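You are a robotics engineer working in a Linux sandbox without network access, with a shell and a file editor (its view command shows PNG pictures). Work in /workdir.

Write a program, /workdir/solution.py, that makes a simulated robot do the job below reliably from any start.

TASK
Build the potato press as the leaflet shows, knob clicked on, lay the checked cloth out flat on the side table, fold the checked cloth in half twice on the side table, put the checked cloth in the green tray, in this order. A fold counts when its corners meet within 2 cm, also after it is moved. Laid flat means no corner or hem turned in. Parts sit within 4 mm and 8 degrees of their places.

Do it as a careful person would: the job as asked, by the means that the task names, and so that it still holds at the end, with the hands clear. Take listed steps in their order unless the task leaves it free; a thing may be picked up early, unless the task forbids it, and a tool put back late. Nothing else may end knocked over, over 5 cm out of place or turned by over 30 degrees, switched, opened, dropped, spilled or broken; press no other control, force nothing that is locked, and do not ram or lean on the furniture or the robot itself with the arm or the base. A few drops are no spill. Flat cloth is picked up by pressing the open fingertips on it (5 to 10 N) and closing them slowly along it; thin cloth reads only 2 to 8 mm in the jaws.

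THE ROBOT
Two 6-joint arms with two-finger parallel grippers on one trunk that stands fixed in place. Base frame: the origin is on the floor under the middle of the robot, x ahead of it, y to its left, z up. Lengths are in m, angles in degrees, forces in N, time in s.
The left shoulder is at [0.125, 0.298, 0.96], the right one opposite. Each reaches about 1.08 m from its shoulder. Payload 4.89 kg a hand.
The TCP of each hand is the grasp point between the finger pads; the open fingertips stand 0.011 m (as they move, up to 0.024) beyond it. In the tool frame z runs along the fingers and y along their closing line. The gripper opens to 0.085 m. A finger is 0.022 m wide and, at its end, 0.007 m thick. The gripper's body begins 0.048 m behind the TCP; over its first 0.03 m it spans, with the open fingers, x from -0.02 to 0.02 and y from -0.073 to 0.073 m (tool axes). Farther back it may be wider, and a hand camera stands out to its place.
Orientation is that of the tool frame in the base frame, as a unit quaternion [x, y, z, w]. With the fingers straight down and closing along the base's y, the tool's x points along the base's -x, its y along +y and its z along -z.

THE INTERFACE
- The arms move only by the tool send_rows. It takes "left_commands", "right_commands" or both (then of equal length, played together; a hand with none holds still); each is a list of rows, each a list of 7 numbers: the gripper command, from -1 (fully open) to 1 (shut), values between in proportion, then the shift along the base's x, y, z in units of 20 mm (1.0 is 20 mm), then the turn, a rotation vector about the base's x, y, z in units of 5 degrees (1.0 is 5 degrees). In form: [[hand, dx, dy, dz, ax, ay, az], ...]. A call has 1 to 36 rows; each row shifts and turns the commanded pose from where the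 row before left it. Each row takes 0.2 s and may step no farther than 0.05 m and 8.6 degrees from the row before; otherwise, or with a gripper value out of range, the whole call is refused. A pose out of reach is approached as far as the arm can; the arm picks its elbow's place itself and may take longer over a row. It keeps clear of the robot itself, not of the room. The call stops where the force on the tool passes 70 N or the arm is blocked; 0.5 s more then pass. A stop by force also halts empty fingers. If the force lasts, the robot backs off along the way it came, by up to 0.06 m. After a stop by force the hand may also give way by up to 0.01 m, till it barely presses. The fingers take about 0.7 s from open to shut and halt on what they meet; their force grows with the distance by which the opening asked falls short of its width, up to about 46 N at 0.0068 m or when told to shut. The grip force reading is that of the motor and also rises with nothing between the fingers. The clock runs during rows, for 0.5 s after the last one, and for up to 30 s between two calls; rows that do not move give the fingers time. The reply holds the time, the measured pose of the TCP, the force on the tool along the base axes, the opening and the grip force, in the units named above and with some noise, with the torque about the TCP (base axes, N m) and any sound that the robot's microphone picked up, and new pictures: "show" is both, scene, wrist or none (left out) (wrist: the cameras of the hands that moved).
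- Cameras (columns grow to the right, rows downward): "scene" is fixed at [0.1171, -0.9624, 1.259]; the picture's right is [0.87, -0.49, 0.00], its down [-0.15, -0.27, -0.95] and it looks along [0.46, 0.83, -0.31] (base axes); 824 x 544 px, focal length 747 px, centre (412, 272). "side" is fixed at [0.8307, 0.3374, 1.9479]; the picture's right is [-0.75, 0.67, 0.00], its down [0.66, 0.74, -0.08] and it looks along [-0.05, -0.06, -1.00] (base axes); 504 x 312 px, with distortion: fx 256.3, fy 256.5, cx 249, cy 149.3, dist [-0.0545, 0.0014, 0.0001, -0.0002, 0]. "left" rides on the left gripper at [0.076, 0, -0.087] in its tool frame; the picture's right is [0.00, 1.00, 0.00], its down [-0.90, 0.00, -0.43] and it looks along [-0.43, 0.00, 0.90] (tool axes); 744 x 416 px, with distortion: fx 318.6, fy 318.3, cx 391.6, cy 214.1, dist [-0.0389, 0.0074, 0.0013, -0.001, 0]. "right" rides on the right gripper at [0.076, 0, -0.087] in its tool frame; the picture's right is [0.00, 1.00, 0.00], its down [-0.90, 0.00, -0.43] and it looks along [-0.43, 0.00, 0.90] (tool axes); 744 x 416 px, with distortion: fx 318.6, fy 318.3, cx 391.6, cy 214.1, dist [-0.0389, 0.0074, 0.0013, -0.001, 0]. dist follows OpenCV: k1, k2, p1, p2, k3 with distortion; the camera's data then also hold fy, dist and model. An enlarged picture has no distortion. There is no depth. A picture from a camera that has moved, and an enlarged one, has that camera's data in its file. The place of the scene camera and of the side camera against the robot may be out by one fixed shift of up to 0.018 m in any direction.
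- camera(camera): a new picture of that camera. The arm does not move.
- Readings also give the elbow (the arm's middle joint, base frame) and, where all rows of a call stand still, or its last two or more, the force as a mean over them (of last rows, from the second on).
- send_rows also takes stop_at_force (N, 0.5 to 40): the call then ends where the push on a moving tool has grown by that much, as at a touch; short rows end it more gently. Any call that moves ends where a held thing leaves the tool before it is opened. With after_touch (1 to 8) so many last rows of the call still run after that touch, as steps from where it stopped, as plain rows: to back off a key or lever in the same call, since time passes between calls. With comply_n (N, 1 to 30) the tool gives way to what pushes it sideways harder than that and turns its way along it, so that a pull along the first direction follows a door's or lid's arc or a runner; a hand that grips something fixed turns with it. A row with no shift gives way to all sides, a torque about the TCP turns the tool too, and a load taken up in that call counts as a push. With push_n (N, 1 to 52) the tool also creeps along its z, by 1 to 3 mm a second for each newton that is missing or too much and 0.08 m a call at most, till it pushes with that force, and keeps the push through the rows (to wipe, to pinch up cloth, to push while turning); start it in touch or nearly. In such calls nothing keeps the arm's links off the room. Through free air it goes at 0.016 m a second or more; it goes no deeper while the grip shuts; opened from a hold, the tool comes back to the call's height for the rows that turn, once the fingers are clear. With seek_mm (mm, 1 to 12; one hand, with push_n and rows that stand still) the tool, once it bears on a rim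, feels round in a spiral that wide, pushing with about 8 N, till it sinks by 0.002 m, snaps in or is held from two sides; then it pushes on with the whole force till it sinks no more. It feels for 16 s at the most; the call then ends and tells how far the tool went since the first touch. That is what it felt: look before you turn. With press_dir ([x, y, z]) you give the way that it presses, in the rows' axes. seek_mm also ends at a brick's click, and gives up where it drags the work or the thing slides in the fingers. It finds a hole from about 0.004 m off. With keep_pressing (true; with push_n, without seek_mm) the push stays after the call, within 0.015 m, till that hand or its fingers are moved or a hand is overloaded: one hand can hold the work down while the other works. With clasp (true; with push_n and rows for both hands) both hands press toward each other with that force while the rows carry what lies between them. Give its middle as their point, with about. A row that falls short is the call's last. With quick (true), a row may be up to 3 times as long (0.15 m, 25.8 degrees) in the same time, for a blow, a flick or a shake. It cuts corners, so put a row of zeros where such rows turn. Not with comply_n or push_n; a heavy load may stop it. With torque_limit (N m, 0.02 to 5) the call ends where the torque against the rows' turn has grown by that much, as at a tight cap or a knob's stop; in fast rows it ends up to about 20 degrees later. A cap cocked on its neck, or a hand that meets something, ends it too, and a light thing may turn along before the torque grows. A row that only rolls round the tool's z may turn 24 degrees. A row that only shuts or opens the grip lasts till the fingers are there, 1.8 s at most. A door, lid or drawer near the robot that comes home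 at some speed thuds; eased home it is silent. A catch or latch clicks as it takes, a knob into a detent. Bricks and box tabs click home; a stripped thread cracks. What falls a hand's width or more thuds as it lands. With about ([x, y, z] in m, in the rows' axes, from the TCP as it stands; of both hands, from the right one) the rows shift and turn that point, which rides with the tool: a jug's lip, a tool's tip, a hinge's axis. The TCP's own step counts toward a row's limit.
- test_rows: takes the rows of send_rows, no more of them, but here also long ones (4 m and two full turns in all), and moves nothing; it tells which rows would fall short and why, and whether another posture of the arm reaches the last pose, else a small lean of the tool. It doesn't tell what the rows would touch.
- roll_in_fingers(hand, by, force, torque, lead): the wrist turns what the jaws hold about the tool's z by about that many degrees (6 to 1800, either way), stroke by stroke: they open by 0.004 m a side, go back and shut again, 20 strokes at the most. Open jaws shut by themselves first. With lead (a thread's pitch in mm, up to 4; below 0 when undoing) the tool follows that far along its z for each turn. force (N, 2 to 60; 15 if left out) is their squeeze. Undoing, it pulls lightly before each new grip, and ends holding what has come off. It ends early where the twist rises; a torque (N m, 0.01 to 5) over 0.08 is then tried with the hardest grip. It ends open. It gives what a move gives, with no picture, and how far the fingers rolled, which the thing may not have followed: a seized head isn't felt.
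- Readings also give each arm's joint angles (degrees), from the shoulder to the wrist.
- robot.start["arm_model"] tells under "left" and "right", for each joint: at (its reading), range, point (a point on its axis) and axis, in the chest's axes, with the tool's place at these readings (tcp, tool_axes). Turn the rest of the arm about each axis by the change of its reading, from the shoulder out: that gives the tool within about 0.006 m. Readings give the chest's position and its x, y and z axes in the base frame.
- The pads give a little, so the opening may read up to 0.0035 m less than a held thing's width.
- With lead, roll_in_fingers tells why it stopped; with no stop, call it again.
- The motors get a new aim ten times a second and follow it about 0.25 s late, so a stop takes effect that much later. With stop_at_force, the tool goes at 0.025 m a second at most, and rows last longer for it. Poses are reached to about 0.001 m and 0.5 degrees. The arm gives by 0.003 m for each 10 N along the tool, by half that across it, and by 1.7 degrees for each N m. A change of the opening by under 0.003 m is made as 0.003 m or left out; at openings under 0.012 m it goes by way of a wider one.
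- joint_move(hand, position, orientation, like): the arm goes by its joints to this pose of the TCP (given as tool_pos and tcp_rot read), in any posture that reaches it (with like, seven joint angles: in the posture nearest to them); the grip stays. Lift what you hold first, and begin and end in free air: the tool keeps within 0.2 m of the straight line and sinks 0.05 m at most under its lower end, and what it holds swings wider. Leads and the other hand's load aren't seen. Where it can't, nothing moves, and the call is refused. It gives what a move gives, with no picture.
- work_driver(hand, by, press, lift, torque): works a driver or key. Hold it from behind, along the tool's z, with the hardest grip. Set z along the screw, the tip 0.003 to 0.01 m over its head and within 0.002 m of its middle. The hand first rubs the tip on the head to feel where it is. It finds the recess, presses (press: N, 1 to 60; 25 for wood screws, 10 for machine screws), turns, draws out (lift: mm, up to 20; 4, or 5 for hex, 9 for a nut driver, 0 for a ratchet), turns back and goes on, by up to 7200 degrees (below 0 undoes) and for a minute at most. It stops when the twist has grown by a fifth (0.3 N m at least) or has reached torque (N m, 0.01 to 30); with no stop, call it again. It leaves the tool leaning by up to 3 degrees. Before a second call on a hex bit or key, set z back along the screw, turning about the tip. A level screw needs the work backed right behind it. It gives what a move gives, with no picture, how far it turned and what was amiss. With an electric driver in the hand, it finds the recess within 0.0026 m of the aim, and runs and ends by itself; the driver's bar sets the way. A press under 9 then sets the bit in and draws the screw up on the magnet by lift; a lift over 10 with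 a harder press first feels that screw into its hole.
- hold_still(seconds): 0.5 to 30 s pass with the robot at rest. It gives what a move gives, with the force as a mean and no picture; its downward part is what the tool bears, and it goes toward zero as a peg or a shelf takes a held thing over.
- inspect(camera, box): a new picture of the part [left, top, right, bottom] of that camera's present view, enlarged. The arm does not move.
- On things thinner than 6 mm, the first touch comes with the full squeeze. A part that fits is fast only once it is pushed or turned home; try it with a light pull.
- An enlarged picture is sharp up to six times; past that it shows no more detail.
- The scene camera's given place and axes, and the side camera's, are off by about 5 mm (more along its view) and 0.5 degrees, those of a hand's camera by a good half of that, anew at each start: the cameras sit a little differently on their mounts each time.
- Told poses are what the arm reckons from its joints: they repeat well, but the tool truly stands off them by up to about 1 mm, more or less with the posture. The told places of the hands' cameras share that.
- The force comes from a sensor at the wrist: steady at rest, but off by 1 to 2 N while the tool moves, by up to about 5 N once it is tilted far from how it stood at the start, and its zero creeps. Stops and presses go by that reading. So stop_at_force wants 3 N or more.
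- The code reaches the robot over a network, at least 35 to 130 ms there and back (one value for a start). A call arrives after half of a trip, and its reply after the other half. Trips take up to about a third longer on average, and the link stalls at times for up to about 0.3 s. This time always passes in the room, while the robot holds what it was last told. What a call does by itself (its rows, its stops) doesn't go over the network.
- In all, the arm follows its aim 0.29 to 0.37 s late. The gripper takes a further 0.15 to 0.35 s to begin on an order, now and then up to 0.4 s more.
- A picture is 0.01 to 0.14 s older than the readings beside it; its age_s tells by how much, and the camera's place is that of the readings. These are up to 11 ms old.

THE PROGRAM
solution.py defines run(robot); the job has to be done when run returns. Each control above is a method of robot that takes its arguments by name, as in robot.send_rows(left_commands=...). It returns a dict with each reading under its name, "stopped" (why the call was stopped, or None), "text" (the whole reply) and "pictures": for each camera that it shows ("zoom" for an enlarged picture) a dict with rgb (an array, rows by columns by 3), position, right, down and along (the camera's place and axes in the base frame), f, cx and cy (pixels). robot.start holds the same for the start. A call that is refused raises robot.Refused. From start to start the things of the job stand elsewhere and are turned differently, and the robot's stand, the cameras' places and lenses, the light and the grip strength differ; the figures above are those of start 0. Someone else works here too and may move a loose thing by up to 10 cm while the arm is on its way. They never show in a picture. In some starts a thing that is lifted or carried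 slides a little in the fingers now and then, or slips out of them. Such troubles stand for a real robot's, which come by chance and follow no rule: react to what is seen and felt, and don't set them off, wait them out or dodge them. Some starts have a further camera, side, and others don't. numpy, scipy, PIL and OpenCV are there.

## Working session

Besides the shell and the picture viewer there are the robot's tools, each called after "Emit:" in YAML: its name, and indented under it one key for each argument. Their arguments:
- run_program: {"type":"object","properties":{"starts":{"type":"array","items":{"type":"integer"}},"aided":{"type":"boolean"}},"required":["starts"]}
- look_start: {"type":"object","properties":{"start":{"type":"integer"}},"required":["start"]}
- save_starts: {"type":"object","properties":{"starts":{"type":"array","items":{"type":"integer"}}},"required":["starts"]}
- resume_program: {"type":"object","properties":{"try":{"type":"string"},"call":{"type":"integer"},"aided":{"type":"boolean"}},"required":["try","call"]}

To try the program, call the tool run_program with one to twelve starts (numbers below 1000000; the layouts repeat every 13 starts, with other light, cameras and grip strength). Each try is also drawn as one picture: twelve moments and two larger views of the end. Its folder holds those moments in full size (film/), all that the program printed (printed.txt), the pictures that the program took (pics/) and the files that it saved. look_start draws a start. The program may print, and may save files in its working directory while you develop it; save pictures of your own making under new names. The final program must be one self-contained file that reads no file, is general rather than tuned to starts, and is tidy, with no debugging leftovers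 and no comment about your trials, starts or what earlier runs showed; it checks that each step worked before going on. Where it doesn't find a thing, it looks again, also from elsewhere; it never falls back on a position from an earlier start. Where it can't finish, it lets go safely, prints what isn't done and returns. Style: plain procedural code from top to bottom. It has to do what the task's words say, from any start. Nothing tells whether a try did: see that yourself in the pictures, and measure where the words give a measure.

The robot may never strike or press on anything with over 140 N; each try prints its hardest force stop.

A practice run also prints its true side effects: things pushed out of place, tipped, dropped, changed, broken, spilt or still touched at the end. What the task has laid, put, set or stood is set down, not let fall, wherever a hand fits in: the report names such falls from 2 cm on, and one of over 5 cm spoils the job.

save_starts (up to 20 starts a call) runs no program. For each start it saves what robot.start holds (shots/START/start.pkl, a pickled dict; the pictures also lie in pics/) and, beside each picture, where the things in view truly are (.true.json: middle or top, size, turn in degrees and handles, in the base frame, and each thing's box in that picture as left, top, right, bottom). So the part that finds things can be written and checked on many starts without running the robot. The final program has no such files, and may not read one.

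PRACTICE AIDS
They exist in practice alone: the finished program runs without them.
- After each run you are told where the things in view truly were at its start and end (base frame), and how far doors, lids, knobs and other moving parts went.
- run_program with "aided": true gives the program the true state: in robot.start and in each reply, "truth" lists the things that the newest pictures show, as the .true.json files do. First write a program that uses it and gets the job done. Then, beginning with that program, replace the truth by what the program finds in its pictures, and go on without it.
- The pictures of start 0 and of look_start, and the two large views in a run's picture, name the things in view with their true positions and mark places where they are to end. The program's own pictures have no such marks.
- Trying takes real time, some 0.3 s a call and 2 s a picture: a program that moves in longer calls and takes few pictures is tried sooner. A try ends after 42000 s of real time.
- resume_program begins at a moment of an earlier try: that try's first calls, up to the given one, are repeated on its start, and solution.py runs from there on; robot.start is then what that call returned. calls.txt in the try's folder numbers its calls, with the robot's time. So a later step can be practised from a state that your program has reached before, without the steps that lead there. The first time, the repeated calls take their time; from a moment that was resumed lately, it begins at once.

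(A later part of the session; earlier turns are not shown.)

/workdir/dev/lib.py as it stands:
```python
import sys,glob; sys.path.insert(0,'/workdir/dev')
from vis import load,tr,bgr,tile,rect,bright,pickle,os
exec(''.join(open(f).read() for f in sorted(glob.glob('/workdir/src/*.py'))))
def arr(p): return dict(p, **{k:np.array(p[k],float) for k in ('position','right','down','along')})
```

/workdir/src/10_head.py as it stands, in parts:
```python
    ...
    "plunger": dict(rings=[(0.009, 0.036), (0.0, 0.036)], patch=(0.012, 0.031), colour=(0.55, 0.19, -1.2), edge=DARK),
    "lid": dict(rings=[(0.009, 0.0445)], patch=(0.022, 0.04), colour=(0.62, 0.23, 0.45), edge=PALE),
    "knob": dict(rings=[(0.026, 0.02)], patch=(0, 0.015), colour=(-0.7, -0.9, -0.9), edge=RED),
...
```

```bash
cd /workdir; cat dev/base.py; echo -------; cat dev/e8.py
```

```text
import numpy as np, cv2, pickle, time
from scipy.spatial.transform import Rotation as Rot

S = {}
HANDS = ('left', 'right')
def down(yaw=0.0, lean=0.0, toward=0.0):
    """fingers down, turned by yaw about base z, then leant so the tips point toward the heading"""
    a = np.radians(toward)
    return Rot.from_rotvec(np.radians(lean) * np.array([np.sin(a), -np.cos(a), 0])) * Rot.from_euler('z', yaw, degrees=True) * Rot.from_quat([0, 1, 0, 0])
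def note(r):
    S['r'] = r
    return r
def pos(h): return np.array(S['r'][h + '_tool_pos'], float)
def rot(h): return Rot.from_quat(S['r'][h + '_tcp_rot'])
def force(h): return np.array(S['r'][h + '_force'], float)
def width(h): return S['r'][h + '_grip_width']
def gcmd(w): return float(np.clip(1 - 2 * w / 0.085, -1, 1))
def init(robot, g=None):
    S['robot'] = robot; S['r'] = robot.start; S['n']=0
    S['m'] = {}
    for h in HANDS:
        p0 = robot.start.get('pictures', {}).get(h) or robot.camera(camera=h)['pictures'][h]
        S['m'][h] = (p0, rot(h), pos(h))
    S['g'] = {h: (1.0 if width(h) < 0.012 else gcmd(width(h))) for h in HANDS}
def slack(h, p, R):
    z = R.apply([0, 0, 1]); s = 1 if h == 'left' else -1
    w = np.array(p) - 0.242 * z - [0.06, 0.42 * s, 0.96]
    a = np.arctan2(w[1], w[0]) + s * np.arcsin(0.134 / np.hypot(w[0], w[1]))
    n = np.array([-np.sin(a), np.cos(a), 0])
    e = np.cross(z, n); e /= np.linalg.norm(e)
    w4 = w - 0.1 * e
    return 0.816 - np.linalg.norm(w4 - (w4 @ n) * n)
def play(paths, step=0.04, turn=8.0, **kw):
    """paths: hand -> list of (p, R) or (p, R, g)"""
    rows = {h: [] for h in paths}
    cur = {h: (pos(h), rot(h)) for h in paths}
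    for k in range(len(next(iter(paths.values())))):
        n = 1; d = {}
        for h in paths:
            w = paths[h][k]
            p = np.array(w[0], float); R = w[1] if w[1] is not None else cur[h][1]
            g = w[2] if len(w) > 2 else S['g'][h]
            d[h] = (p - cur[h][0], (R * cur[h][1].inv()).as_rotvec(degrees=True), S['g'][h], g)
            n = max(n, int(np.ceil(np.linalg.norm(d[h][0]) / step)), int(np.ceil(np.linalg.norm(d[h][1]) / turn)))
            cur[h] = (p, R); S['g'][h] = g
        for h in paths:
            dp, dr, g0, g1 = d[h]
            rows[h] += [[float(g0 + (g1 - g0) * (i + 1) / n), *map(float, dp / n / 0.02), *map(float, dr / n / 5)] for i in range(n)]
    N = len(next(iter(rows.values())))
    for i in range(0, N, 36):
        r = note(S['robot'].send_rows(**{h + '_commands': rows[h][i:i + 36] for h in paths}, **kw))
        odd = [l for l in r['text'].split('\n') if 'reach' in l or 'short' in l or 'meet' in l]
        if odd: print('ODD', odd)
        if r['stopped']:
            print('stopped', r['stopped']); break
    return r
def go(h, p, R=None, g=None, **kw):
    return play({h: [(p, R) if g is None else (p, R, g)]}, **kw)
def grip(hs, g, n=1, **kw):
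    hs = [hs] if isinstance(hs, str) else hs
    rows = {h + '_commands': [[float(S['g'][h] + (g - S['g'][h]) * (i + 1) / n), 0, 0, 0, 0, 0, 0] for i in range(n)] for h in hs}
    for h in hs: S['g'][h] = g
    return note(S['robot'].send_rows(**rows, **kw))
def snap(c, name=None, box=None):
    r = S['robot'].camera(camera=c) if box is None else S['robot'].inspect(camera=c, box=box)
    p = list(r['pictures'].values())[0]
    S['n']+=1
    S['t'] = r.get('truth')
    pickle.dump(dict(p, truth=r.get('truth')), open(f"p{S['n']:03d}_{name or c}.pkl", 'wb'))
    return p
def truth(name):
    for x in S.get('t') or S['robot'].start['truth']:
        if x['name'] == name: return x
def st(h, tag=''):
    print(tag, h, 't', S['r']['clock'], pos(h), 'F', force(h), 'w', width(h), 'gf', S['r'][h + '_grip_force'], S['r']['stopped'])
def ct(tag=''):
    t = truth('checked cloth')
    print(tag, t and {k: t[k] for k in t if k in ('own_corners', 'lies_open', 'top_z', 'centre')})
def proj(p, X):
    d = np.array(X) - p['position']
    return np.array([d @ p['right'], d @ p['down']]) / (d @ p['along']) * p['f'] + [p['cx'], p['cy']]
def cam_now(h):
    p0, R0, t0 = S['m'][h]
    D = rot(h) * R0.inv()
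    return dict(p0, position=pos(h) + D.apply(p0['position'] - t0), right=D.apply(p0['right']), down=D.apply(p0['down']), along=D.apply(p0['along']))
def zoom(h, X, r, name):
    c = cam_now(h); u = proj(c, X); s = r * c['f'] / ((np.array(X) - c['position']) @ c['along'])
    return snap(h, name, box=[int(max(0, u[0] - s)), int(max(0, u[1] - s)), int(min(744, u[0] + s)), int(min(416, u[1] + s))])
BK = [(0.871,0.436),(0.867,0.509),(0.781,0.367),(0.817,0.53),(0.765,0.409),(0.765,0.416),(0.797,0.457),(0.867,0.447),(0.9,0.45),(0.878,0.494),(0.886,0.443),(0.678,0.304),(0.874,0.477)]
def layout():
    return int(np.argmin(np.linalg.norm(np.array(BK) - truth('press beaker')['centre'][:2], axis=1)))
def unit(v): return np.array(v, float) / np.linalg.norm(v)
def head(v): return float(np.degrees(np.arctan2(v[1], v[0])))
def dirv(a): return np.array([np.cos(np.radians(a)), np.sin(np.radians(a))])
def wrap(a, m=360): return (a + m / 2) % m - m / 2
def reach(h, p, yaw, margin=0.02):
    t = head(np.array(p[:2]) - [0.06, 0.42 if h == 'left' else -0.42])
    for lean in range(0, 50, 2):
        R = down(yaw, lean, t)
        if slack(h, p, R) > margin: break
    return R
def corners(): return np.array(truth('checked cloth')['own_corners'])
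import os, builtins
def print(*a):
    with open('log.txt', 'a') as f: builtins.print(*a, file=f)
def startno(): return int(os.getcwd().split('start')[-1].split('_')[0]) if 'start' in os.getcwd() else 0
Z = 0.74
def pinch(spots, w=0.035, push=7, per=0.005):
    """spots: hand -> (xy, yaw)"""
    Rs = {h: reach(h, [*p, Z+0.025], yaw, 0.008) for h, (p, yaw) in spots.items()}
    tcp = {h: np.array([*p, Z]) - 0.024 * Rs[h].apply([0,0,1]) for h, (p, yaw) in spots.items()}
    play({h: [(tcp[h] + [0,0,0.08], reach(h, tcp[h] + [0,0,0.08], spots[h][1]), gcmd(w)), (tcp[h] + [0,0,0.03], Rs[h]), (tcp[h] + [0,0,0.012], Rs[h]), (tcp[h] + [0,0,0.003], Rs[h])] for h in spots}, step=0.05)
    gs = [gcmd(w)] * 2 + [gcmd(x) for x in np.arange(w - per, 0.0115, -per)] + [1.0] * 3
    t = S['r']['clock']
    note(S['robot'].send_rows(**{h + '_commands': [[float(g), 0,0,0,0,0,0] for g in gs] for h in spots}, push_n=push, press_dir=[0,0,-1]))
    for h in spots:
        S['g'][h] = 1.0; st(h, 'pinch %.1fs' % (S['r']['clock'] - t))
def look(name, X, r, z=1.1):
    go('left', [X[0] - 0.04, X[1], z], reach('left', [X[0] - 0.04, X[1], z], 0), step=0.05)
    zoom('left', [*X, Z], r, name); ct(name)
def szoom(X, r, name):
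    if 'scene' not in S: S['scene'] = S['robot'].start.get('pictures', {}).get('scene') or S['robot'].camera(camera='scene')['pictures']['scene']
    c = S['scene']; u = proj(c, X); s = r * c['f'] / ((np.array(X) - c['position']) @ c['along']); H, W = c['rgb'].shape[:2]
    b = [int(max(0, u[0] - s)), int(max(0, u[1] - s * .66)), int(min(W, u[0] + s)), int(min(H, u[1] + s * .66))]
    return snap('scene', name, box=b if b[2] > b[0] + 20 and b[3] > b[1] + 20 else None)
def tip(h): return pos(h) + 0.024 * rot(h).apply([0, 0, 1])
def at(p, R, *g): return (np.array(p, float) - 0.024 * R.apply([0, 0, 1]), R, *g)
def atr(h, p, yaw, *g):
    t = head(np.array(p[:2]) - [0.06, 0.42 if h == 'left' else -0.42])
    for lean in range(0, 60, 2):
        w = at(p, down(yaw, lean, t), *g)
        if slack(h, w[0], w[1]) > 0.012: break
    return w
SG = {'left': 1, 'right': -1}
def atb(h, p, R0, *g):
    t = np.radians(head(np.array(p[:2]) - [0.06, 0.42 * SG[h]]))
    for lean in range(0, 60, 2):
        w = at(p, Rot.from_rotvec(np.radians(lean) * np.array([np.sin(t), -np.cos(t), 0])) * R0, *g)
        if slack(h, w[0], w[1]) > 0.012: break
    return w
-------
def probe(robot):
    play({'left': [([0.62, 0.35, 0.95], down(-90), gcmd(0.05))], 'right': [([0.6, -0.1, 0.95], down(45), gcmd(0.05))]}, step=0.05)
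    for cen in ([0.70, 0.15, 0.745], [0.55, 0.12, 0.9], [0.86, -0.12, 0.76]):
      for phi in (0, 30, 60, 90, 135):
        for sl, sr in ((0, 0), (10, 10), (18, 18), (0, 25)):
            rows = {}
            for h, s in (('left', sl), ('right', sr)):
                R0 = down(phi - 180 * (h == 'left'), s, phi + 180 * (h == 'left'))
                cur = (pos(h), rot(h)); rows[h + '_commands'] = []
                for d in [0.3] + list(np.arange(0.2, 0.09, -0.01)):
                    p, R = atb(h, np.array(cen) + [*(SG[h] * d / 2 * dirv(phi)), 0], R0)
                    rows[h + '_commands'].append([gcmd(0.05), *map(float, (p - cur[0]) / 0.02), *map(float, (R * cur[1].inv()).as_rotvec(degrees=True) / 5)])
                    cur = (p, R)
            try: t = robot.test_rows(**rows)['text']
            except robot.Refused as e: t = 'REFUSED ' + str(e)
            print('PAIR', cen, phi, sl, sr, t[:330].replace('\n', ' | '))
    for h in HANDS:
      for y in (0.05, 0.2):
        for x in (0.55, 0.597):
            cur = (pos(h), rot(h)); rows = []
            for lean in range(30, 95, 5):
                p, R = at([x, y, 0.735], down(-90 * SG[h], lean, 0))
                rows.append([gcmd(0.05), *map(float, (p - cur[0]) / 0.02), *map(float, (R * cur[1].inv()).as_rotvec(degrees=True) / 5)]); cur = (p, R)
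            print('LOW', h, x, y, robot.test_rows(**{h + '_commands': rows})['text'][:300].replace('\n', ' | '))
PARTS = dict(sieve=('press sieve', 0.81, 0.806, 0.085, 0.047), plunger=('press plunger', 0.838, 0.824, 0.04, 0.036), lid=('guide lid', 0.762, 0.7755, 0.05, 0.045), knob=('press knob', 0.77, 0.772, 0.058, 0.02))
def xy(name): return np.array(truth(name)['centre'][:2])
def view(X, yaw, ahead, depth, r, name):
    p = np.array([*(X[:2] + (0.076 - ahead) * dirv(yaw)), X[2] + depth - 0.087])
    w = atb('left', p - [0, 0, 0.024], down(yaw))
    play({'left': [w]}, step=0.05); zoom('left', X, r, name)
def state(tag):
    print(tag, 't', S['r']['clock'], pos('left'), 'F', force('left'), 'w', width('left'), S['r']['left_grip_force'], [(n.split()[1], (truth(n) or {}).get('centre'), (truth(n) or {}).get('tilt')) for n in ['press beaker'] + [v[0] for v in PARTS.values()]])
def extra():
    print('   ', [l for l in S['r']['text'].split('\n') if not l.startswith(('left_', 'right_', 'clock', 'chest', 'truth'))][:6])
def run(robot):
    init(robot); h = 'left'
    if startno() == 50: return probe(robot)
    go(h, [0.73, 0.52, 1.15], down(0), step=0.05); snap(h, 'over'); state('start')
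    for yaw in (80, -80):
        view(np.array([*xy('guide lid'), 0.75]), yaw, 0.0, 0.25, 0.065, 'cal'); view(np.array([*xy('guide lid'), 0.75]), yaw, 0.085, 0.2, 0.06, 'cal')
    TOP = dict(sieve=0.815, plunger=0.84, lid=0.87, knob=0.87); RISE = dict(sieve=0.03, plunger=0.032, lid=0.095, knob=0.118)
    for k, (name, top, gz, w, rad) in PARTS.items():
      for attempt in range(2):
        snap(h, 'tmp'); c = xy(name)
        others = [xy(n) for n in ['press beaker'] + [v[0] for v in PARTS.values()] if n != name and truth(n)]
        def clear(a): return min(min(np.linalg.norm(o - q), 0.1) for o in others for q in (c + 0.06 * dirv(a + 90), c - 0.06 * dirv(a + 90), c - 0.085 * dirv(a))) - 1e-4 * abs(a + 45)
        yaw = max(range(-90, 91, 15), key=clear)
        go(h, [*pos(h)[:2], max(pos(h)[2], 0.93)], None, gcmd(w), step=0.05)
        view(np.array([*c, top]), yaw, 0.04, max(0.22, 0.92 + 0.087 - top), rad + 0.025, k + 'A')
        if np.linalg.norm(xy(name) - c) > 0.002: print('MOVED at A', k, c, xy(name))
        c = xy(name)
        play({h: [([*c, 0.91], down(yaw)), ([*c, top + 0.036], down(yaw))]}, step=0.05); snap(h, k + 'B')
        if np.linalg.norm(xy(name) - c) > 0.002: print('MOVED at B', k, c, xy(name)); continue
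        go(h, [*c, gz], down(yaw), step=0.01, stop_at_force=6)
        grip(h, 1.0); snap(h, k + 'C'); state(k + ' gripped')
        break
      lift = gz + TOP[k] - 0.74 + 0.02
      go(h, [*c, max(lift, 0.89)], None, step=0.04); snap(h, k + 'D'); state(k + ' lifted')
      b = xy('press beaker'); py = -80
      play({h: [([*(b + 0.06 * dirv(py)), lift + 0.02], down(py))]}, step=0.04); zoom(h, [*b, TOP[k]], 0.06, k + 'E'); state(k + ' near')
      if width(h) < 0.005: print('LOST', k); extra(); snap('scene', 'lost'); go(h, [0.73, 0.52, 1.15], down(0), -1, step=0.05); snap(h, 'lost'); state('lost'); return
      b = xy({'sieve': 'press beaker', 'plunger': 'press sieve', 'lid': 'press plunger', 'knob': 'press plunger'}[k])
      off = xy(name) - pos(h)[:2]; print('off', off)
      err = [0, 0.0015, 0.003][startno() % 3] * dirv(startno() * 70)
      play({h: [([*(b + err), lift - 0.012], down(py))]}, step=0.03); snap(h, k + 'F'); state(k + ' hover')
      go(h, [*(b + err), gz + RISE[k] - 0.01], down(py), step=0.005, stop_at_force=5); extra(); snap(h, k + 'G'); state(k + ' down, rise %.4f' % (pos(h)[2] - gz))
      if k == 'knob' or pos(h)[2] - gz > RISE[k] + 0.006:
          note(robot.send_rows(left_commands=[[1.0, 0, 0, 0, 0, 0, 0]] * 3, push_n=45 if k == 'knob' else 10, seek_mm=5)); extra(); snap(h, k + 'H'); state(k + ' sought, rise %.4f' % (pos(h)[2] - gz))
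      if k == 'knob':
          go(h, pos(h) + [0, 0, 0.016], step=0.004, stop_at_force=None) if False else go(h, pos(h) + [0, 0, 0.018], step=0.004); extra(); snap(h, k + 'I'); state('pulled')
          go(h, pos(h) - [0, 0, 0.012], step=0.003, stop_at_force=4); state('back')
      grip(h, gcmd(min(0.085, width(h) + 0.014)))
      go(h, pos(h) + [0, 0, 0.05], step=0.025); snap(h, k + 'J'); state(k + ' done')
    view(np.array([*xy('press beaker'), 0.86]), -80, 0.04, 0.2, 0.07, 'end'); szoom([*xy('press beaker'), 0.82], 0.12, 'end'); state('end')
```

```bash
cd /workdir; cat dev/e10.py; echo ------; cat dev/mock.py; cat dev/sheet.py; cat dev/sum.py
```

```text
STARTS = [0,1,3,8,13,14,16,21,26,27,29,34]
PARK = ([0.55, -0.28, 1.0], down(0))
def atp(h, p, yaw, *g):
    t = head(np.array(p[:2]) - [0.06, 0.42 * SG[h]]); t = yaw if abs(wrap(yaw - t)) < 90 else yaw + 180
    for lean in range(0, 50, 2):
        w = at(p, down(yaw, lean, t), *g)
        if slack(h, w[0], w[1]) > 0.012: break
    return w
def pinch2(spots, ws, push=7, per=0.005):
    """spots: hand -> (xy, yaw)"""
    play({h: [atp(h, [*p, Z + dz], R, gcmd(ws)) for dz in (0.08, 0.03, 0.014, 0.005)] for h, (p, R) in spots.items()}, step=0.05)
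    gs = [gcmd(ws)] * 2 + [gcmd(x) for x in np.arange(ws - per, 0.0115, -per)] + [1.0] * 3
    t = S['r']['clock']
    note(S['robot'].send_rows(**{h + '_commands': [[float(g), 0,0,0,0,0,0] for g in gs] for h in spots}, push_n=push, press_dir=[0,0,-1]))
    for h in spots:
        S['g'][h] = 1.0; st(h, 'pinch %.1fs' % (S['r']['clock'] - t))
def near_corners():
    c = corners(); o = np.argsort(c[:,0]); near = sorted(o[:2], key=lambda i: -c[i,1])
    out = {}
    for h, i, j in ((HANDS[0], *near), (HANDS[1], *near[::-1])):
        v = unit((c[j] - c[i])[:2]); u = np.array([-v[1], v[0]]); u *= np.sign(u[0])
        out[h] = (c[i,:2] + 0.013 * v, u)
    return out
def corner_pinch():
    done = {}
    for w, o in ((0.035, -0.005), (0.045, -0.002), (0.045, 0.008)):
        f = {h: v for h, v in near_corners().items() if h not in done}
        spots = {h: (p + (o + w / 2) * d, head(d) - 90 * SG[h]) for h, (p, d) in f.items()}
        pinch(spots, w)
        play({h: [(pos(h) + [0, 0, 0.015], None)] for h in spots}, step=0.015)
        for h in spots:
            ok = 0.0009 < width(h) < 0.0062
            print('TRIAL', h, w, o, ok, width(h), S['r'][h + '_grip_force'])
            if ok: done[h] = 1
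            else:
                grip(h, gcmd(0.04)); go(h, pos(h) + [0, 0, 0.05]); snap(h, 'miss')
        if len(done) == 2: return True
def hang(yaws, yc, s0, z):
    play({h: [atr(h, tip(h) + [-0.03, 0, 0.15], yaws[h]), atr(h, [0.62, yc + SG[h] * s0, z + 0.02], yaws[h]), atr(h, [0.54, yc + SG[h] * s0, z], yaws[h])] for h in HANDS}, step=0.05)
def stretch(half, f=6):
    s0 = (tip('left')[1] - tip('right')[1]) / 2
    play({h: [(pos(h) + [0, SG[h] * (half - s0), 0], None)] for h in HANDS}, step=0.005, stop_at_force=f)
    s = (tip('left')[1] - tip('right')[1]) / 2
    print('span', 2 * s, width('left'), width('right'), force('left'), force('right'))
    return s - (0.005 if f == 6 else 0.001) * bool(S['r']['stopped'])
def flat_view(yc, name):
    play({'left': [([0.87, yc, 1.16], down(0), -1.0) if False else atr('left', [0.72, yc, 1.136], 0, -1.0)], 'right': [(*PARK, -1.0)]}, step=0.05)
    zoom('left', [0.78, yc, Z], 0.24, name); ct(name)
def drag(yaws, yc, half, xe, comb):
    play({h: [atr(h, [x, yc + SG[h] * half, z], yaws[h]) for x, z in ((0.55, 0.84), (0.64, 0.78), (xe - 0.02, Z + 0.015), (xe, Z + 0.007))] for h in HANDS}, step=0.05)
    grip(HANDS, gcmd(0.025 if comb else 0.04), 1)
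    way = {0: ((0, 0, 0.012), (0, 0, 0.03), (0, 0, 0.07)), 1: ((0.015, 0, 0.002), (0.035, 0, 0.005), (0.04, 0, 0.02), (0.02, 0, 0.07)),
           2: ((0.012, 0.001, 0.002), (0.024, 0.004, 0.001), (0.036, 0.010, -0.002), (0.046, 0.016, -0.003), (0.046, 0.016, -0.003), (0.048, 0.018, 0.02), (0.02, 0.01, 0.07))}[comb]
    play({h: [atr(h, tip(h) + [x, SG[h] * y, z], yaws[h]) for x, y, z in way] for h in HANDS}, step=0.05)
def square():
    c = corners()[:, :2]; o = np.argsort(c[:,0]); near = sorted(o[:2], key=lambda i: -c[i,1]); far = sorted(o[2:], key=lambda i: -c[i,1])
    return c, near, far
def iron(mode):
    c, near, far = square(); v = unit(c[near[0]] - c[near[1]]); u = np.array([v[1], -v[0]]); m = c[near].mean(0)
    C = {h: m + 0.33 * u + SG[h] * 0.165 * v for h in HANDS}; D = {h: unit(u + SG[h] * v) for h in HANDS}
    way = ((-0.06, 0.06), (-0.05, 0.012), (-0.03, 0.008), (-0.018, 0.004), (-0.008, 0.0025))
    Yw = {h: head(D[h]) - 90 * SG[h] for h in HANDS}
    play({h: [atr(h, [*(C[h] + s * D[h]), Z + z + 0.002], Yw[h], 1.0) for s, z in way] for h in HANDS}, step=0.05)
    if mode == 2:
        note(S['robot'].send_rows(**{h + '_commands': [[1.0, 0, 0, 0, 0, 0, 0]] * 8 for h in HANDS}, push_n=5, press_dir=[0, 0, -1]))
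    print('iron', tip('left'), tip('right'), force('left'), force('right')); snap('left', 'iron'); ct('iron')
    play({h: [atr(h, tip(h) + [0, 0, z], Yw[h]) for z in (0.02, 0.08)] for h in HANDS}, step=0.05)
def tested(path):
    rows = {}
    for h in path:
        cur = (pos(h), rot(h)); rows[h + '_commands'] = []
        for w in path[h]:
            rows[h + '_commands'].append([1.0, *map(float, (w[0] - cur[0]) / 0.02), *map(float, (w[1] * cur[1].inv()).as_rotvec(degrees=True) / 5)]); cur = w
    return S['robot'].test_rows(**rows)['text']
def run(robot):
    init(robot)
    idx = STARTS.index(startno())
    IR = (idx + idx // 4) % 3; W2 = [0.05, 0.08][(idx + idx // 4) % 2]; over = [0.016, 0.022, 0.028][idx // 4]
    print('start', startno(), 'iron', IR, W2, over)
    c = corners(); m = np.array(truth('checked cloth')['centre'])
    tr = truth('cloth tray'); a = np.radians(tr['yaw'] % 90); ty = tr['top'][1] + 0.115 * (np.cos(a) + np.sin(a)) - 0.008
    yc = ty + 0.016 + 0.165
    d = unit((m - c[3])[:2]); yl = wrap(head(d) + 90, 180); relL = head(d) - yl
    p = c[3,:2] + 0.016 * d
    play({'left': [([p[0]-0.05, p[1], 0.95], down(yl), gcmd(0.045))], 'right': [([0.6,0.0,1.0], down(20))]}, step=0.05)
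    d = unit((m - c[0])[:2] * [1, 0.5]); yr = 0.5 * (head(d) + 35)
    pinch({'left': (p, yl)}, 0.04)
    pinch({'right': (c[0,:2] + 0.015 * d, yr)}, 0.04)
    yaws = {'left': wrap(-70 - relL), 'right': 50}
    hang(yaws, yc, 0.11, 1.06); half = stretch(0.155)
    drag(yaws, yc, half, 0.94, 0); flat_view(yc, 'flat')
    Y = {'left': -90, 'right': 90}
    for k in range(3):
        c = corners(); sides = np.linalg.norm(c - np.roll(c, 1, 0), axis=1)
        print('sides', sides.round(3), truth('checked cloth')['lies_open'])
        if k and sides.min() > 0.3 and truth('checked cloth')['lies_open'] > 0.93: break
        if k == 2 or truth('checked cloth')['lies_open'] < 0.5 or not corner_pinch(): return
        hang(Y, yc, 0.13, 1.06); half = stretch(0.165, 4)
        drag(Y, yc, half, 0.92 if IR else 0.91, 1 if IR else 2)
        if IR:
            snap('left', 'combed'); ct('combed'); iron(IR)
        flat_view(yc, 'flat')
    Y1 = {'left': 0, 'right': 0}
    for k in range(2):
        c, near, far = square()
        mid = {'left': c[far].mean(0), 'right': c[near].mean(0)}; v = unit(c[near[0]] - c[near[1]]); u = np.array([v[1], -v[0]])
        mid['left'] = mid['right'] + 0.33 * u
        pinch2({h: (mid[h] - SG[h] * 0.014 * u, head(u) + Y1[h]) for h in HANDS}, 0.05)
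        play({h: [(pos(h) + [0, 0, 0.02], None)] for h in HANDS}, step=0.02)
        print('F1PINCH', width('left'), width('right')); snap('right', 'f1p'); ct('f1p')
        if min(width(h) for h in HANDS) > 0.0009: break
        grip(HANDS, gcmd(0.05)); play({h: [(pos(h) + [0, 0, 0.05], None)] for h in HANDS}); snap('left', 'miss')
    else: return
    half = np.linalg.norm(tip('left') - tip('right')) / 2; ye = ty + 0.06
    way = [(yc, 0.86), (yc + 0.02, 0.92), (ty + 0.31, 0.92), (ty + 0.32, 0.895), (ty + 0.27, 0.865), (ty + 0.22, 0.82), (ty + 0.16, 0.775), (ty + 0.11, 0.755), (ye, 0.748)]
    play({h: [atr(h, [0.785 + SG[h] * half, y, z], Y1[h]) for y, z in way] for h in HANDS}, step=0.03)
    grip(HANDS, gcmd(0.04), 1)
    p = {h: [(pos(h) + [0, 0, z], None) for z in (0.012, 0.03, 0.07)] for h in HANDS}
    p['right'].append(([0.55, -0.15, 0.95], down(45))); p['left'].append(([0.85, yc, 0.95], down(-45)))
    p['right'].append(([0.55, -0.2, 0.95], down(90))); p['left'].append(([0.785, ye + 0.06, 1.0], down(-90)))
    play(p, step=0.05)
    zoom('left', [0.785, ye + 0.06, Z], 0.2, 'f1'); ct('f1')
    c1 = corners(); print('GAPS1', (c1[[near[0], far[0]]] - c1[[near[1], far[1]]]).round(3).tolist())
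    c = corners()[:, :2]
    u = unit(c[far[0]] - c[near[0]]); v = np.array([-u[1], u[0]]); m = c[near].mean(0) + 0.165 * u
    gap = abs((c[near[0]] - c[near[1]]) @ v)
    spots = {'left': m - (0.013 + gap / 2) * v, 'right': m - (0.162 - 0.017) * v}
    pinch2({h: (spots[h], head(u) + Y[h]) for h in HANDS}, W2)
    play({h: [(pos(h) + [0, 0, 0.03], None)] for h in HANDS}, step=0.015)
    print('F2PINCH', width('left'), width('right')); snap('right', 'f2p'); snap('left', 'f2p')
    half = np.linalg.norm(spots['left'] - spots['right']) / 2; yc = ty + 0.14
    def low(h, x, z, lean, *g): return atb(h, [x, yc + SG[h] * half, z], down(Y[h], lean, 0), *g)
    play({h: [atr(h, [*tip(h)[:2], 0.92], Y[h]), low(h, 0.87, 0.92, 10), low(h, 0.88, 0.90, 15)] for h in HANDS}, step=0.04)
    snap('right', 'f2hang'); ct('f2hang')
    xe = 0.6 - over + 0.5 * W2 - 0.002
    play({h: [low(h, x, z, l) for x, z, l in ((0.82, 0.865, 15), (0.76, 0.81, 20), (0.70, 0.768, 28), (0.65, 0.754, 35), (xe, 0.75, 40))] for h in HANDS}, step=0.03)
    szoom([0.66, yc, Z + 0.03], 0.15, 'f2laid'); ct('f2laid')
    play({h: [low(h, xe, 0.753, 40, gcmd(0.02))] * 3 for h in HANDS})
    p = {h: [(pos(h) - s * rot(h).apply([0, 0, 1]), None) for s in (0.015, 0.035, 0.08)] for h in HANDS}
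    p['left'].append(([0.66, yc + 0.0, 0.98], down(-90), -1.0)); p['right'].append(([0.55, yc - 0.25, 0.95], down(90), gcmd(0.05)))
    play(p, step=0.03)
    zoom('left', [0.66, yc, Z], 0.15, 'f2'); ct('f2')
    c = corners(); print('GAPS2', (c - c.mean(0)).round(3).tolist())
    szoom([0.62, yc, Z], 0.12, 'f2side')
    def low(h, x, z, lean, *g): return at([x, yc + SG[h] * half, z], down(Y[h], lean, 0), *g)
    play({h: [at([0.58, yc + SG[h] * 0.09, 0.88], down(Y[h], 30, 0), gcmd(0.05)), low(h, 0.54, 0.78, 72), low(h, 0.555, 0.742, 72), low(h, 0.593, 0.736, 72)] for h in HANDS}, step=0.04)
    snap('left', 'clamp0'); szoom([0.6, yc, Z], 0.08, 'clamp0s')
    play({h: [low(h, 0.596, 0.742, 72, gcmd(0.03)), low(h, 0.598, 0.745, 72, gcmd(0.015)), low(h, 0.598, 0.745, 72, 1.0)] for h in HANDS}, step=0.003)
    grip(HANDS, 1.0, 1)
    print('CLAMP', width('left'), width('right')); snap('left', 'clamp1'); szoom([0.6, yc, Z], 0.08, 'clamp1s')
    play({h: [low(h, 0.6, 0.77, 68), low(h, 0.68, 0.88, 45), low(h, 0.72, 0.94, 25)] for h in HANDS}, step=0.04)
    szoom([0.72, yc, 0.85], 0.18, 'carry'); ct('carry'); print('HELD', width('left'), width('right'))
    T = np.array(tr['top'][:2]); a0 = (tr['yaw'] + 45) % 90 - 45; best = None
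    for a in (a0, a0 - 90 * np.sign(a0)):
        d = dirv(a); n = dirv(a + 90)
        path = {h: [atb(h, [*((T + [0.72, yc]) / 2 + SG[h] * half * dirv(a / 2 + 90)), 0.95], down(a / 2 + Y[h], 20, a / 2))] for h in HANDS}
        for h in HANDS:
            for s, z in ((0.07, 0.19), (0.09, 0.175), (0.088, 0.15), (0.055, 0.128), (0.0, 0.072), (-0.042, 0.026), (-0.065, 0.011)):
                path[h].append(atb(h, [*(T + s * d + SG[h] * half * n), 0.744 + z], down(a + Y[h], 15, a)))
        t = tested(path); print('TEST', a, t[:300].replace('\n', ' | '))
        if best is None or ('meet' in best[1] and 'meet' not in t): best = (path, t)
    play(best[0], step=0.03)
    szoom([*T, Z + 0.03], 0.2, 'intray'); ct('intray')
    grip(HANDS, gcmd(0.02), 1)
    p = {h: [(pos(h) - s * rot(h).apply([0, 0, 1]), None) for s in (0.02, 0.04, 0.1)] for h in HANDS}
    p['left'].append(([0.6, 0.3, 1.05], down(0))); p['right'].append(atr('right', [T[0] - 0.03, T[1], 1.02], 0, -1.0))
    play(p, step=0.04)
    zoom('right', [*T, Z], 0.17, 'end'); ct('end')
    c = corners(); print('GAPS3', (c - c.mean(0)).round(3).tolist())
------
"""dry run: kinematics only, static pictures"""
import sys, pickle, json, numpy as np, os, importlib.util, copy
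from scipy.spatial.transform import Rotation as Rot
class Robot:
    class Refused(Exception): pass
    def __init__(s, n, flat):
        s.start = pickle.load(open(f'/workdir/shots/{n}/start.pkl', 'rb'))
        T = {}
        for c in ('scene', 'side', 'left', 'right'):
            f = f'/workdir/shots/{n}/pics/000_{c}.true.json'
            if os.path.exists(f):
                for t in json.load(open(f))['things']: T[t['name']] = t
        if flat:
            T['checked cloth'].update(own_corners=[[.625,.02,.741],[.95,.02,.741],[.95,.345,.741],[.625,.345,.741]], lies_open=1.0)
        s.start['truth'] = list(T.values()); s.r = dict(s.start); s.r['stopped'] = None; s.r['text'] = ''; s.calls = 0
    def send_rows(s, left_commands=None, right_commands=None, **kw):
        r = s.r = dict(s.r); s.calls += 1
        if left_commands and right_commands: assert len(left_commands) == len(right_commands)
        for h, rows in (('left', left_commands), ('right', right_commands)):
            if not rows: continue
            assert 1 <= len(rows) <= 36; json.dumps(rows); k = 3 if kw.get('quick') else 1
            p = np.array(r[h + '_tool_pos']); R = Rot.from_quat(r[h + '_tcp_rot'])
            for w in rows:
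                assert -1 <= w[0] <= 1 and np.linalg.norm(w[1:4]) * .02 <= .05 * k + 1e-9 and np.linalg.norm(w[4:]) * 5 <= 8.6 * k, w
                p = p + np.array(w[1:4]) * .02; R = Rot.from_rotvec(np.array(w[4:]) * 5, degrees=True) * R
                if hasattr(M, 'slack') and M.slack(h, p, R) < 0: print('REACH', s.calls, h, p.round(3), round(M.slack(h, p, R), 3))
            r[h + '_tool_pos'] = p.tolist(); r[h + '_tcp_rot'] = R.as_quat().tolist()
            r[h + '_grip_width'] = max(float(os.environ.get('W', 0.002)), (1 - rows[-1][0]) * .0425); r[h + '_grip_force'] = 45; r[h + '_mean force'] = [0, 0, 0]
        r['clock'] += 0.5 + 0.2 * len(left_commands or right_commands)
        return r
    def test_rows(s, **kw): return dict(s.r)
    def hold_still(s, seconds): return dict(s.r)
    def camera(s, camera): return dict(s.r, pictures={camera: s.start['pictures'][camera]})
    def inspect(s, camera, box):
        assert box[0] < box[2] and box[1] < box[3], box
        return dict(s.r, pictures={'zoom': s.start['pictures'][camera]})
n = int(sys.argv[1]); d = f'/tmp/mock_start{n}'; os.system(f'rm -rf {d}; mkdir -p {d}'); os.chdir(d)
sp = importlib.util.spec_from_file_location('sol', '/workdir/solution.py'); M = importlib.util.module_from_spec(sp); sp.loader.exec_module(M)
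R = Robot(n % 13, len(sys.argv) > 2); M.run(R); print('calls', R.calls, 'clock', R.r['clock'])
import sys; sys.path.insert(0,'/workdir/dev')
from vis import *
import os
run, pats, cols, W = sys.argv[1], sys.argv[2].split(','), int(sys.argv[3]), int(sys.argv[4])
sel = sys.argv[5].split(',') if len(sys.argv) > 5 else None
ims=[]
for d in sorted(glob.glob(f'/workdir/runs/{run}_*'), key=lambda d:int(d.split('start')[-1].split('_')[0])):
    n=d.split('start')[-1]
    if sel and n not in sel: continue
    for f in sorted(glob.glob(d+'/p[0-9]*.pkl')):
        nm=os.path.basename(f)[:-4].split('_',1)[1]
        if nm in pats:
            im=bgr(pickle.load(open(f,'rb'))); im=cv2.resize(im,(W,int(W*im.shape[0]/im.shape[1])),interpolation=cv2.INTER_AREA)
            im=cv2.convertScaleAbs(im,alpha=min(2,200/np.percentile(im.max(2),95)))
            cv2.putText(im,n+' '+os.path.basename(f)[1:-4],(4,14),0,0.45,(0,255,255),1); ims.append(im)
tile(ims,cols); print(len(ims))
import sys,glob,re,numpy as np
def mm(c): return str((np.array(c)*1000).round().astype(int).tolist()).replace(' ','')
for d in sorted(glob.glob(f'/workdir/runs/{sys.argv[1]}_*'), key=lambda d:int(d.split('start')[-1].split('_')[0])):
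    out=[]
    for l in open(d+'/log.txt'):
        l=l.strip(); k=l.split()[0]
        if k=='start': out.append(l)
        elif k=='sides': out.append('S'+l[6:].replace('0.','.'))
        elif k in('F1PINCH','F2PINCH','CLAMP','HELD'): out.append(l.replace('0.00',''))
        elif k in('combed','iron','flat','f1p') and l.split()[1].startswith('{'):
            c=np.array(eval(l[len(k):])['own_corners']); o=np.argsort(c[:,0])[2:]; out.append(k[:3]+mm(c[o[np.argsort(c[o,1])],2]-.74))
        elif k=='GAPS1': out.append('G1'+mm(eval(l[6:])))
        elif k in('GAPS2','GAPS3'):
            c=np.array(eval(l[6:])); out.append(k[0]+k[-1]+' max %d '%(1000*np.linalg.norm(c[:,None]-c,axis=2).max())+mm(c[:,:2]))
        elif k=='ODD': out.append('ODD '+l[6:12]+l[55:120])
        elif k=='stopped' and 'asked' not in l: out.append(l)
    print(' | '.join(out))
```

```bash
cd /workdir; cat dev/vis.py; sed -i 's/"lid": dict(rings=\[(0.009, 0.0445)\]/"lid": dict(rings=[(0.009, 0.043)]/' src/10_head.py; cd dev; python t4.py 2>&1 | tail -30
```

```text
import numpy as np, cv2, pickle, glob
def load(run, pat):
    return [pickle.load(open(f,'rb')) for f in sorted(glob.glob(f'/workdir/runs/{run}/p[0-9]*_{pat}.pkl'))]
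def proj(p, X):
    d = np.asarray(X,float) - p['position']
    z = d @ p['along']; x = d @ p['right'] / z; y = d @ p['down'] / z
    if 'dist' in p:
        k1,k2,p1,p2,_ = p['dist']; r2=x*x+y*y; s=1+k1*r2+k2*r2*r2
        x,y = x*s+2*p1*x*y+p2*(r2+2*x*x), y*s+p1*(r2+2*y*y)+2*p2*x*y
    return np.stack([x*p['f']+p['cx'], y*p.get('fy',p['f'])+p['cy']],-1)
def tr(p,name):
    for t in p['truth'] or []:
        if t['name']==name: return t
def bgr(p): return np.ascontiguousarray(p['rgb'][:,:,::-1])
def tile(ims, cols, f='/workdir/m.png'):
    H=max(i.shape[0] for i in ims); W=max(i.shape[1] for i in ims)
    ims=[cv2.copyMakeBorder(i if i.ndim==3 else cv2.cvtColor(i,cv2.COLOR_GRAY2BGR),0,H-i.shape[0],0,W-i.shape[1],0) for i in ims]
    while len(ims)%cols: ims.append(np.zeros_like(ims[0]))
    cv2.imwrite(f,np.vstack([np.hstack(ims[i:i+cols]) for i in range(0,len(ims),cols)]))
def rect(p, x0,x1,y0,y1, z, res=0.001):
    X,Y=np.meshgrid(np.arange(x1,x0,-res),np.arange(y1,y0,-res),indexing='ij')
    u=proj(p,np.stack([X,Y,np.full_like(X,z)],-1)).astype(np.float32)
    return cv2.remap(p['rgb'],u[...,0],u[...,1],cv2.INTER_LINEAR)
def bright(im): return cv2.convertScaleAbs(np.ascontiguousarray(im[...,::-1]),alpha=min(2.5,210/np.percentile(im.max(2),97)))
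import json,os
def start(n):
    s=pickle.load(open(f'/workdir/shots/{n}/start.pkl','rb')); T={}
    for c in ('scene','side','left','right'):
        f=f'/workdir/shots/{n}/pics/000_{c}.true.json'
        if os.path.exists(f):
            for t in json.load(open(f))['things']: T[t['name']]=t
    return s,T
012_start7 | bea 0.83 12 | sie 0.69  3 | plu 0.90  5 | lid 0.93  6 | kno 0.99  5 | 0.58s
012_start8 | bea 0.66  1 | sie 0.72  2 | plu 0.99  4 | lid 0.92  0 | kno 0.87  3 | 0.59s
012_start9 | bea 0.85  5 | sie 0.75  5 | plu 1.00  9 | lid 0.97 10 | kno 0.88 10 | 0.64s
012_start10 | bea 0.85  3 | sie 0.70  6 | plu 0.99  4 | lid 0.97  3 | kno 0.94  5 | 0.55s
012_start11 | bea 0.87  3 | sie 0.75  4 | plu 0.98  2 | lid 0.98  2 | kno 0.99  6 | 0.65s
012_start12 | bea 0.90  4 | sie 0.74  3 | plu 0.98  4 | lid 0.94  4 | kno 0.98  2 | 0.63s
009_start0 | bea 0.86  6 | sie 0.73  6 | plu 1.00  4 | lid 0.96  4 | kno 0.98  6 | 0.63s
009_start21 | bea 0.67  7 | sie 0.74  4 | plu 0.98  0 | lid 0.99  4 | kno 0.93  3 | 0.63s
009_start0 err [ 1.  -0.3 -5.5] [0.31 0.1  0.1 ] rms 0.14 c [ 0.8 -0.6] dr 0.10
    sie 0.2/1.0 +0.6 -0.2 r+0.3 | plu 0.9/0.9 +0.3 -0.1 r+0.2 | lid 1.0/1.0 +0.7 -0.6 r+0.1 | kno 1.0/1.0 +0.4 +0.3 r-0.2 | bea 0.5/0.8 +0.7 -0.4 r-0.2 | sie 0.3/0.9 +0.2 -0.1 r+0.4 | fil 0.2/0.3 -0.4 -39.8 r+0.1 | pin 1.0/0.4 +0.2 -44.4 r-0.7 | lid 1.0/0.9 +1.0 -0.6 r+0.1 | pin 1.0/1.0 +0.8 +0.3 r+0.3
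009_start2 err [ 2.7 -1.7  0.1] [0.34 0.18 0.22] rms 0.14 c [ 0.4 -0.4] dr 0.03
    sie 0.3/1.0 +0.1 -0.0 r+0.2 | plu 0.9/0.9 +0.5 -0.2 r+0.2 | lid 1.0/1.0 +0.3 -0.3 r+0.0 | kno 1.0/1.0 -0.8 +0.1 r-0.2 | bea 0.3/0.8 -0.1 -0.5 r-0.2 | sie 0.5/0.9 -0.0 +0.2 r+0.5 | fil 0.4/1.0 +0.1 +0.1 r+0.4 | pin 1.0/1.0 +0.2 +0.0 r-0.8 | lid 0.8/1.0 -0.2 +0.1 r+0.0 | pin 1.0/1.0 -0.1 +0.4 r+0.2
009_start4 err [-2.1  1.6 -2.5] [ 0.35 -0.06  0.22] rms 0.12 c [ 1.3 -0.5] dr 0.15
    sie 0.2/1.0 +0.9 -0.6 r+0.3 | plu 1.0/0.7 +0.7 -1.1 r+0.3 | bea 0.2/0.3 +100.4 +199.7 r-0.0 | sie 0.4/0.5 -100.4 -196.9 r-1.8
009_start5 err [ 0.2  3.3 -6.2] [ 0.23  0.05 -0.17] rms 0.15 c [-0.6  0.5] dr 0.18
    sie 0.2/0.3 +110.5 +45.8 r-0.9 | plu 0.9/0.8 -0.3 +0.3 r+0.3 | lid 1.0/1.0 -0.4 +0.7 r+0.2 | kno 1.0/1.0 -0.9 -0.1 r-0.2 | bea 0.4/0.8 -0.4 +0.1 r-0.1 | sie 0.3/0.8 -0.6 -0.2 r+0.5 | fil 0.3/0.8 -0.1 +0.6 r+0.5 | pin 1.0/1.0 -0.3 -0.0 r-0.8 | lid 1.0/0.8 -0.7 +0.8 r+0.3 | pin 1.0/1.0 -0.8 +0.1 r+0.2
009_start6 err [-0.5  2.5 -1.7] [-0.12 -0.02  0.08] rms 0.08 c [-1.  0.] dr 0.01
    sie 0.3/1.0 -0.7 -0.2 r+0.1 | plu 1.0/0.9 -0.1 -0.4 r+0.2 | lid 1.0/1.0 -0.8 -0.0 r+0.0 | kno 1.0/1.0 -0.9 -1.0 r-0.3 | bea 0.2/0.8 -1.2 -0.8 r-0.4 | sie 0.4/0.8 -0.9 -0.8 r+0.3 | fil 0.4/0.7 -1.1 -1.0 r+0.3 | pin 1.0/1.0 -1.1 -0.1 r-0.8 | lid 1.0/1.0 -1.5 -0.9 r-0.0 | pin 1.0/1.0 -1.7 -0.4 r+0.2
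009_start7 err [-0.8 -4.3  1.6] [0.36 0.   0.25] rms 0.16 c [-0.1 -0.5] dr 0.13
    sie 0.5/1.0 -0.2 -0.4 r+0.3 | plu 1.0/0.9 -0.3 -0.5 r+0.3 | lid 1.0/1.0 -0.2 -0.5 r+0.2 | kno 1.0/1.0 -0.4 -0.8 r-0.1 | bea 0.4/0.8 -0.2 -1.1 r-0.0 | sie 0.4/0.9 +0.4 -1.3 r+0.6 | fil 0.2/1.0 -0.3 -0.9 r+0.5 | pin 1.0/1.0 -0.3 -0.0 r-0.0 | lid 1.0/1.0 -0.1 -1.3 r+0.2 | pin 1.0/1.0 +0.2 -0.2 r+0.2
009_start9 err [2.7 0.5 2.2] [-0.11  0.2  -0.08] rms 0.16 c [-0.4 -1.2] dr 0.07
    sie 0.3/1.0 -0.2 -1.1 r+0.4 | plu 0.9/1.0 -0.5 -1.2 r+0.3 | lid 1.0/1.0 -0.8 -1.0 r+0.0 | kno 1.0/1.0 -0.5 -0.7 r-0.1 | bea 0.2/0.8 +0.2 -1.0 r-0.0 | sie 0.1/0.9 -0.7 -1.2 r+0.6 | fil 0.1/0.2 +3.5 -42.8 r+0.1 | pin 1.0/0.3 +0.8 -40.1 r+0.5 | lid 0.9/0.9 -0.5 -1.7 r+0.2 | pin 1.0/1.0 +0.2 -0.6 r+0.2
009_start10 err [ 0.6  0.7 -4.3] [ 0.19  0.07 -0.07] rms 0.14 c [ 0.5 -0.9] dr 0.30
    sie 0.4/1.0 +0.9 -1.4 r+0.5 | plu 0.8/0.8 +0.3 -1.5 r+0.4 | lid 1.0/1.0 +0.7 -1.5 r+0.4 | kno 1.0/1.0 -0.1 -0.8 r-0.1 | bea 0.7/0.8 +0.3 -1.9 r+0.2 | sie 0.2/0.9 +0.2 -2.3 r+0.8 | fil 0.2/0.3 +5.8 -36.5 r+0.3 | pin 1.0/0.5 +2.5 -36.8 r+0.5 | lid 0.9/0.8 +0.9 -1.4 r+0.4 | pin 1.0/1.0 +0.7 -1.6 r+0.2
009_start11 err [-0.6  1.6 -3.2] [ 0.08  0.   -0.19] rms 0.17 c [0.1 1.2] dr 0.02
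    sie 0.2/1.0 +0.0 +0.4 r+0.1 | plu 0.9/0.8 +0.1 +1.0 r+0.1 | bea 0.2/0.8 -0.3 +0.9 r-0.2 | sie 0.6/1.0 -0.4 +0.3 r+0.4
009_start12 err [1.4 0.5 4. ] [0.1  0.09 0.04] rms 0.11 c [ 0.7 -0.2] dr 0.04
    sie 0.3/1.0 -0.2 -0.6 r+0.1 | plu 0.9/0.8 +0.2 -0.2 r+0.2 | lid 1.0/1.0 +0.6 -0.4 r+0.1 | kno 1.0/1.0 -0.4 -0.4 r-0.2 | bea 0.3/0.8 +0.4 -0.5 r-0.3 | sie 0.3/0.9 -0.0 -0.9 r+0.4 | fil 0.2/0.3 +7.4 -39.8 r-0.4 | pin 1.0/0.4 +4.5 -38.2 r+0.6 | lid 0.9/0.8 +0.7 -0.5 r+0.0 | pin 1.0/1.0 +0.6 -0.2 r+0.2
009_start21 err [-3.  -2.5 -2.9] [ 0.21 -0.13  0.15] rms 0.10 c [-0.5  0.1] dr 0.03
    sie 0.2/1.0 -0.4 +0.3 r+0.1 | plu 0.9/0.9 -0.5 -0.4 r+0.2 | lid 1.0/1.0 -0.7 +0.3 r+0.0 | kno 1.0/1.0 -0.8 -0.4 r-0.2 | bea 0.3/0.8 -0.2 -0.1 r-0.2 | sie 0.1/0.9 -0.8 +0.1 r+0.4 | fil 0.1/1.0 -1.1 +0.2 r+0.3 | pin 1.0/0.9 -0.8 -0.9 r-0.8 | lid 0.9/1.0 -1.0 -0.2 r+0.1 | pin 1.0/1.0 -1.1 -0.1 r+0.3
```

```bash
cd /workdir; cat dev/e11.py; cat dev/t5.py | head -40; grep -n -i -B2 -A12 "beaker" dev/e4.py | head -60
```

```text
def run(robot):
    init(robot); h = 'left'
    play({'left': [([0.73, 0.52, 1.16], down(0))], 'right': [([0.5, -0.3, 1.05], down(0))]}, step=0.05); snap(h, 'over')
    go(h, [0.74, 0.05, 1.16], down(0), step=0.05); snap(h, 'over2')
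    m = np.array(truth('checked cloth')['centre'])
    play({h: [atr(h, [m[0] - 0.03, m[1], 1.05], 0)]}, step=0.05); zoom(h, m, 0.17, 'cr1')
    play({h: [atr(h, [m[0] - 0.02, m[1] + 0.04, 1.05], -90)]}, step=0.05); zoom(h, m, 0.17, 'cr2')
from lib import *
ims=[]
for n in (0,2):
  for p in load(f'009_start{n}','cal'):
    p=arr(p); c0=np.array(tr(p,'guide lid')['centre'][:2])
    c,s=spot(p,'lid'); state['dr']=9; c2,q,px=outline(p,'lid',c); print(wood_colour(p),(c-c0).round(4),s,(c2-c0).round(4),q,state['dr'])
    im=bgr(p)
    for u in project(p,c2+0.0445*along(np.arange(0,360,10)),0.749): cv2.circle(im,tuple(int(x) for x in u),1,(0,0,255),-1)
    ims.append(cv2.resize(im,None,fx=.64,fy=.64))
tile(ims,4)
```

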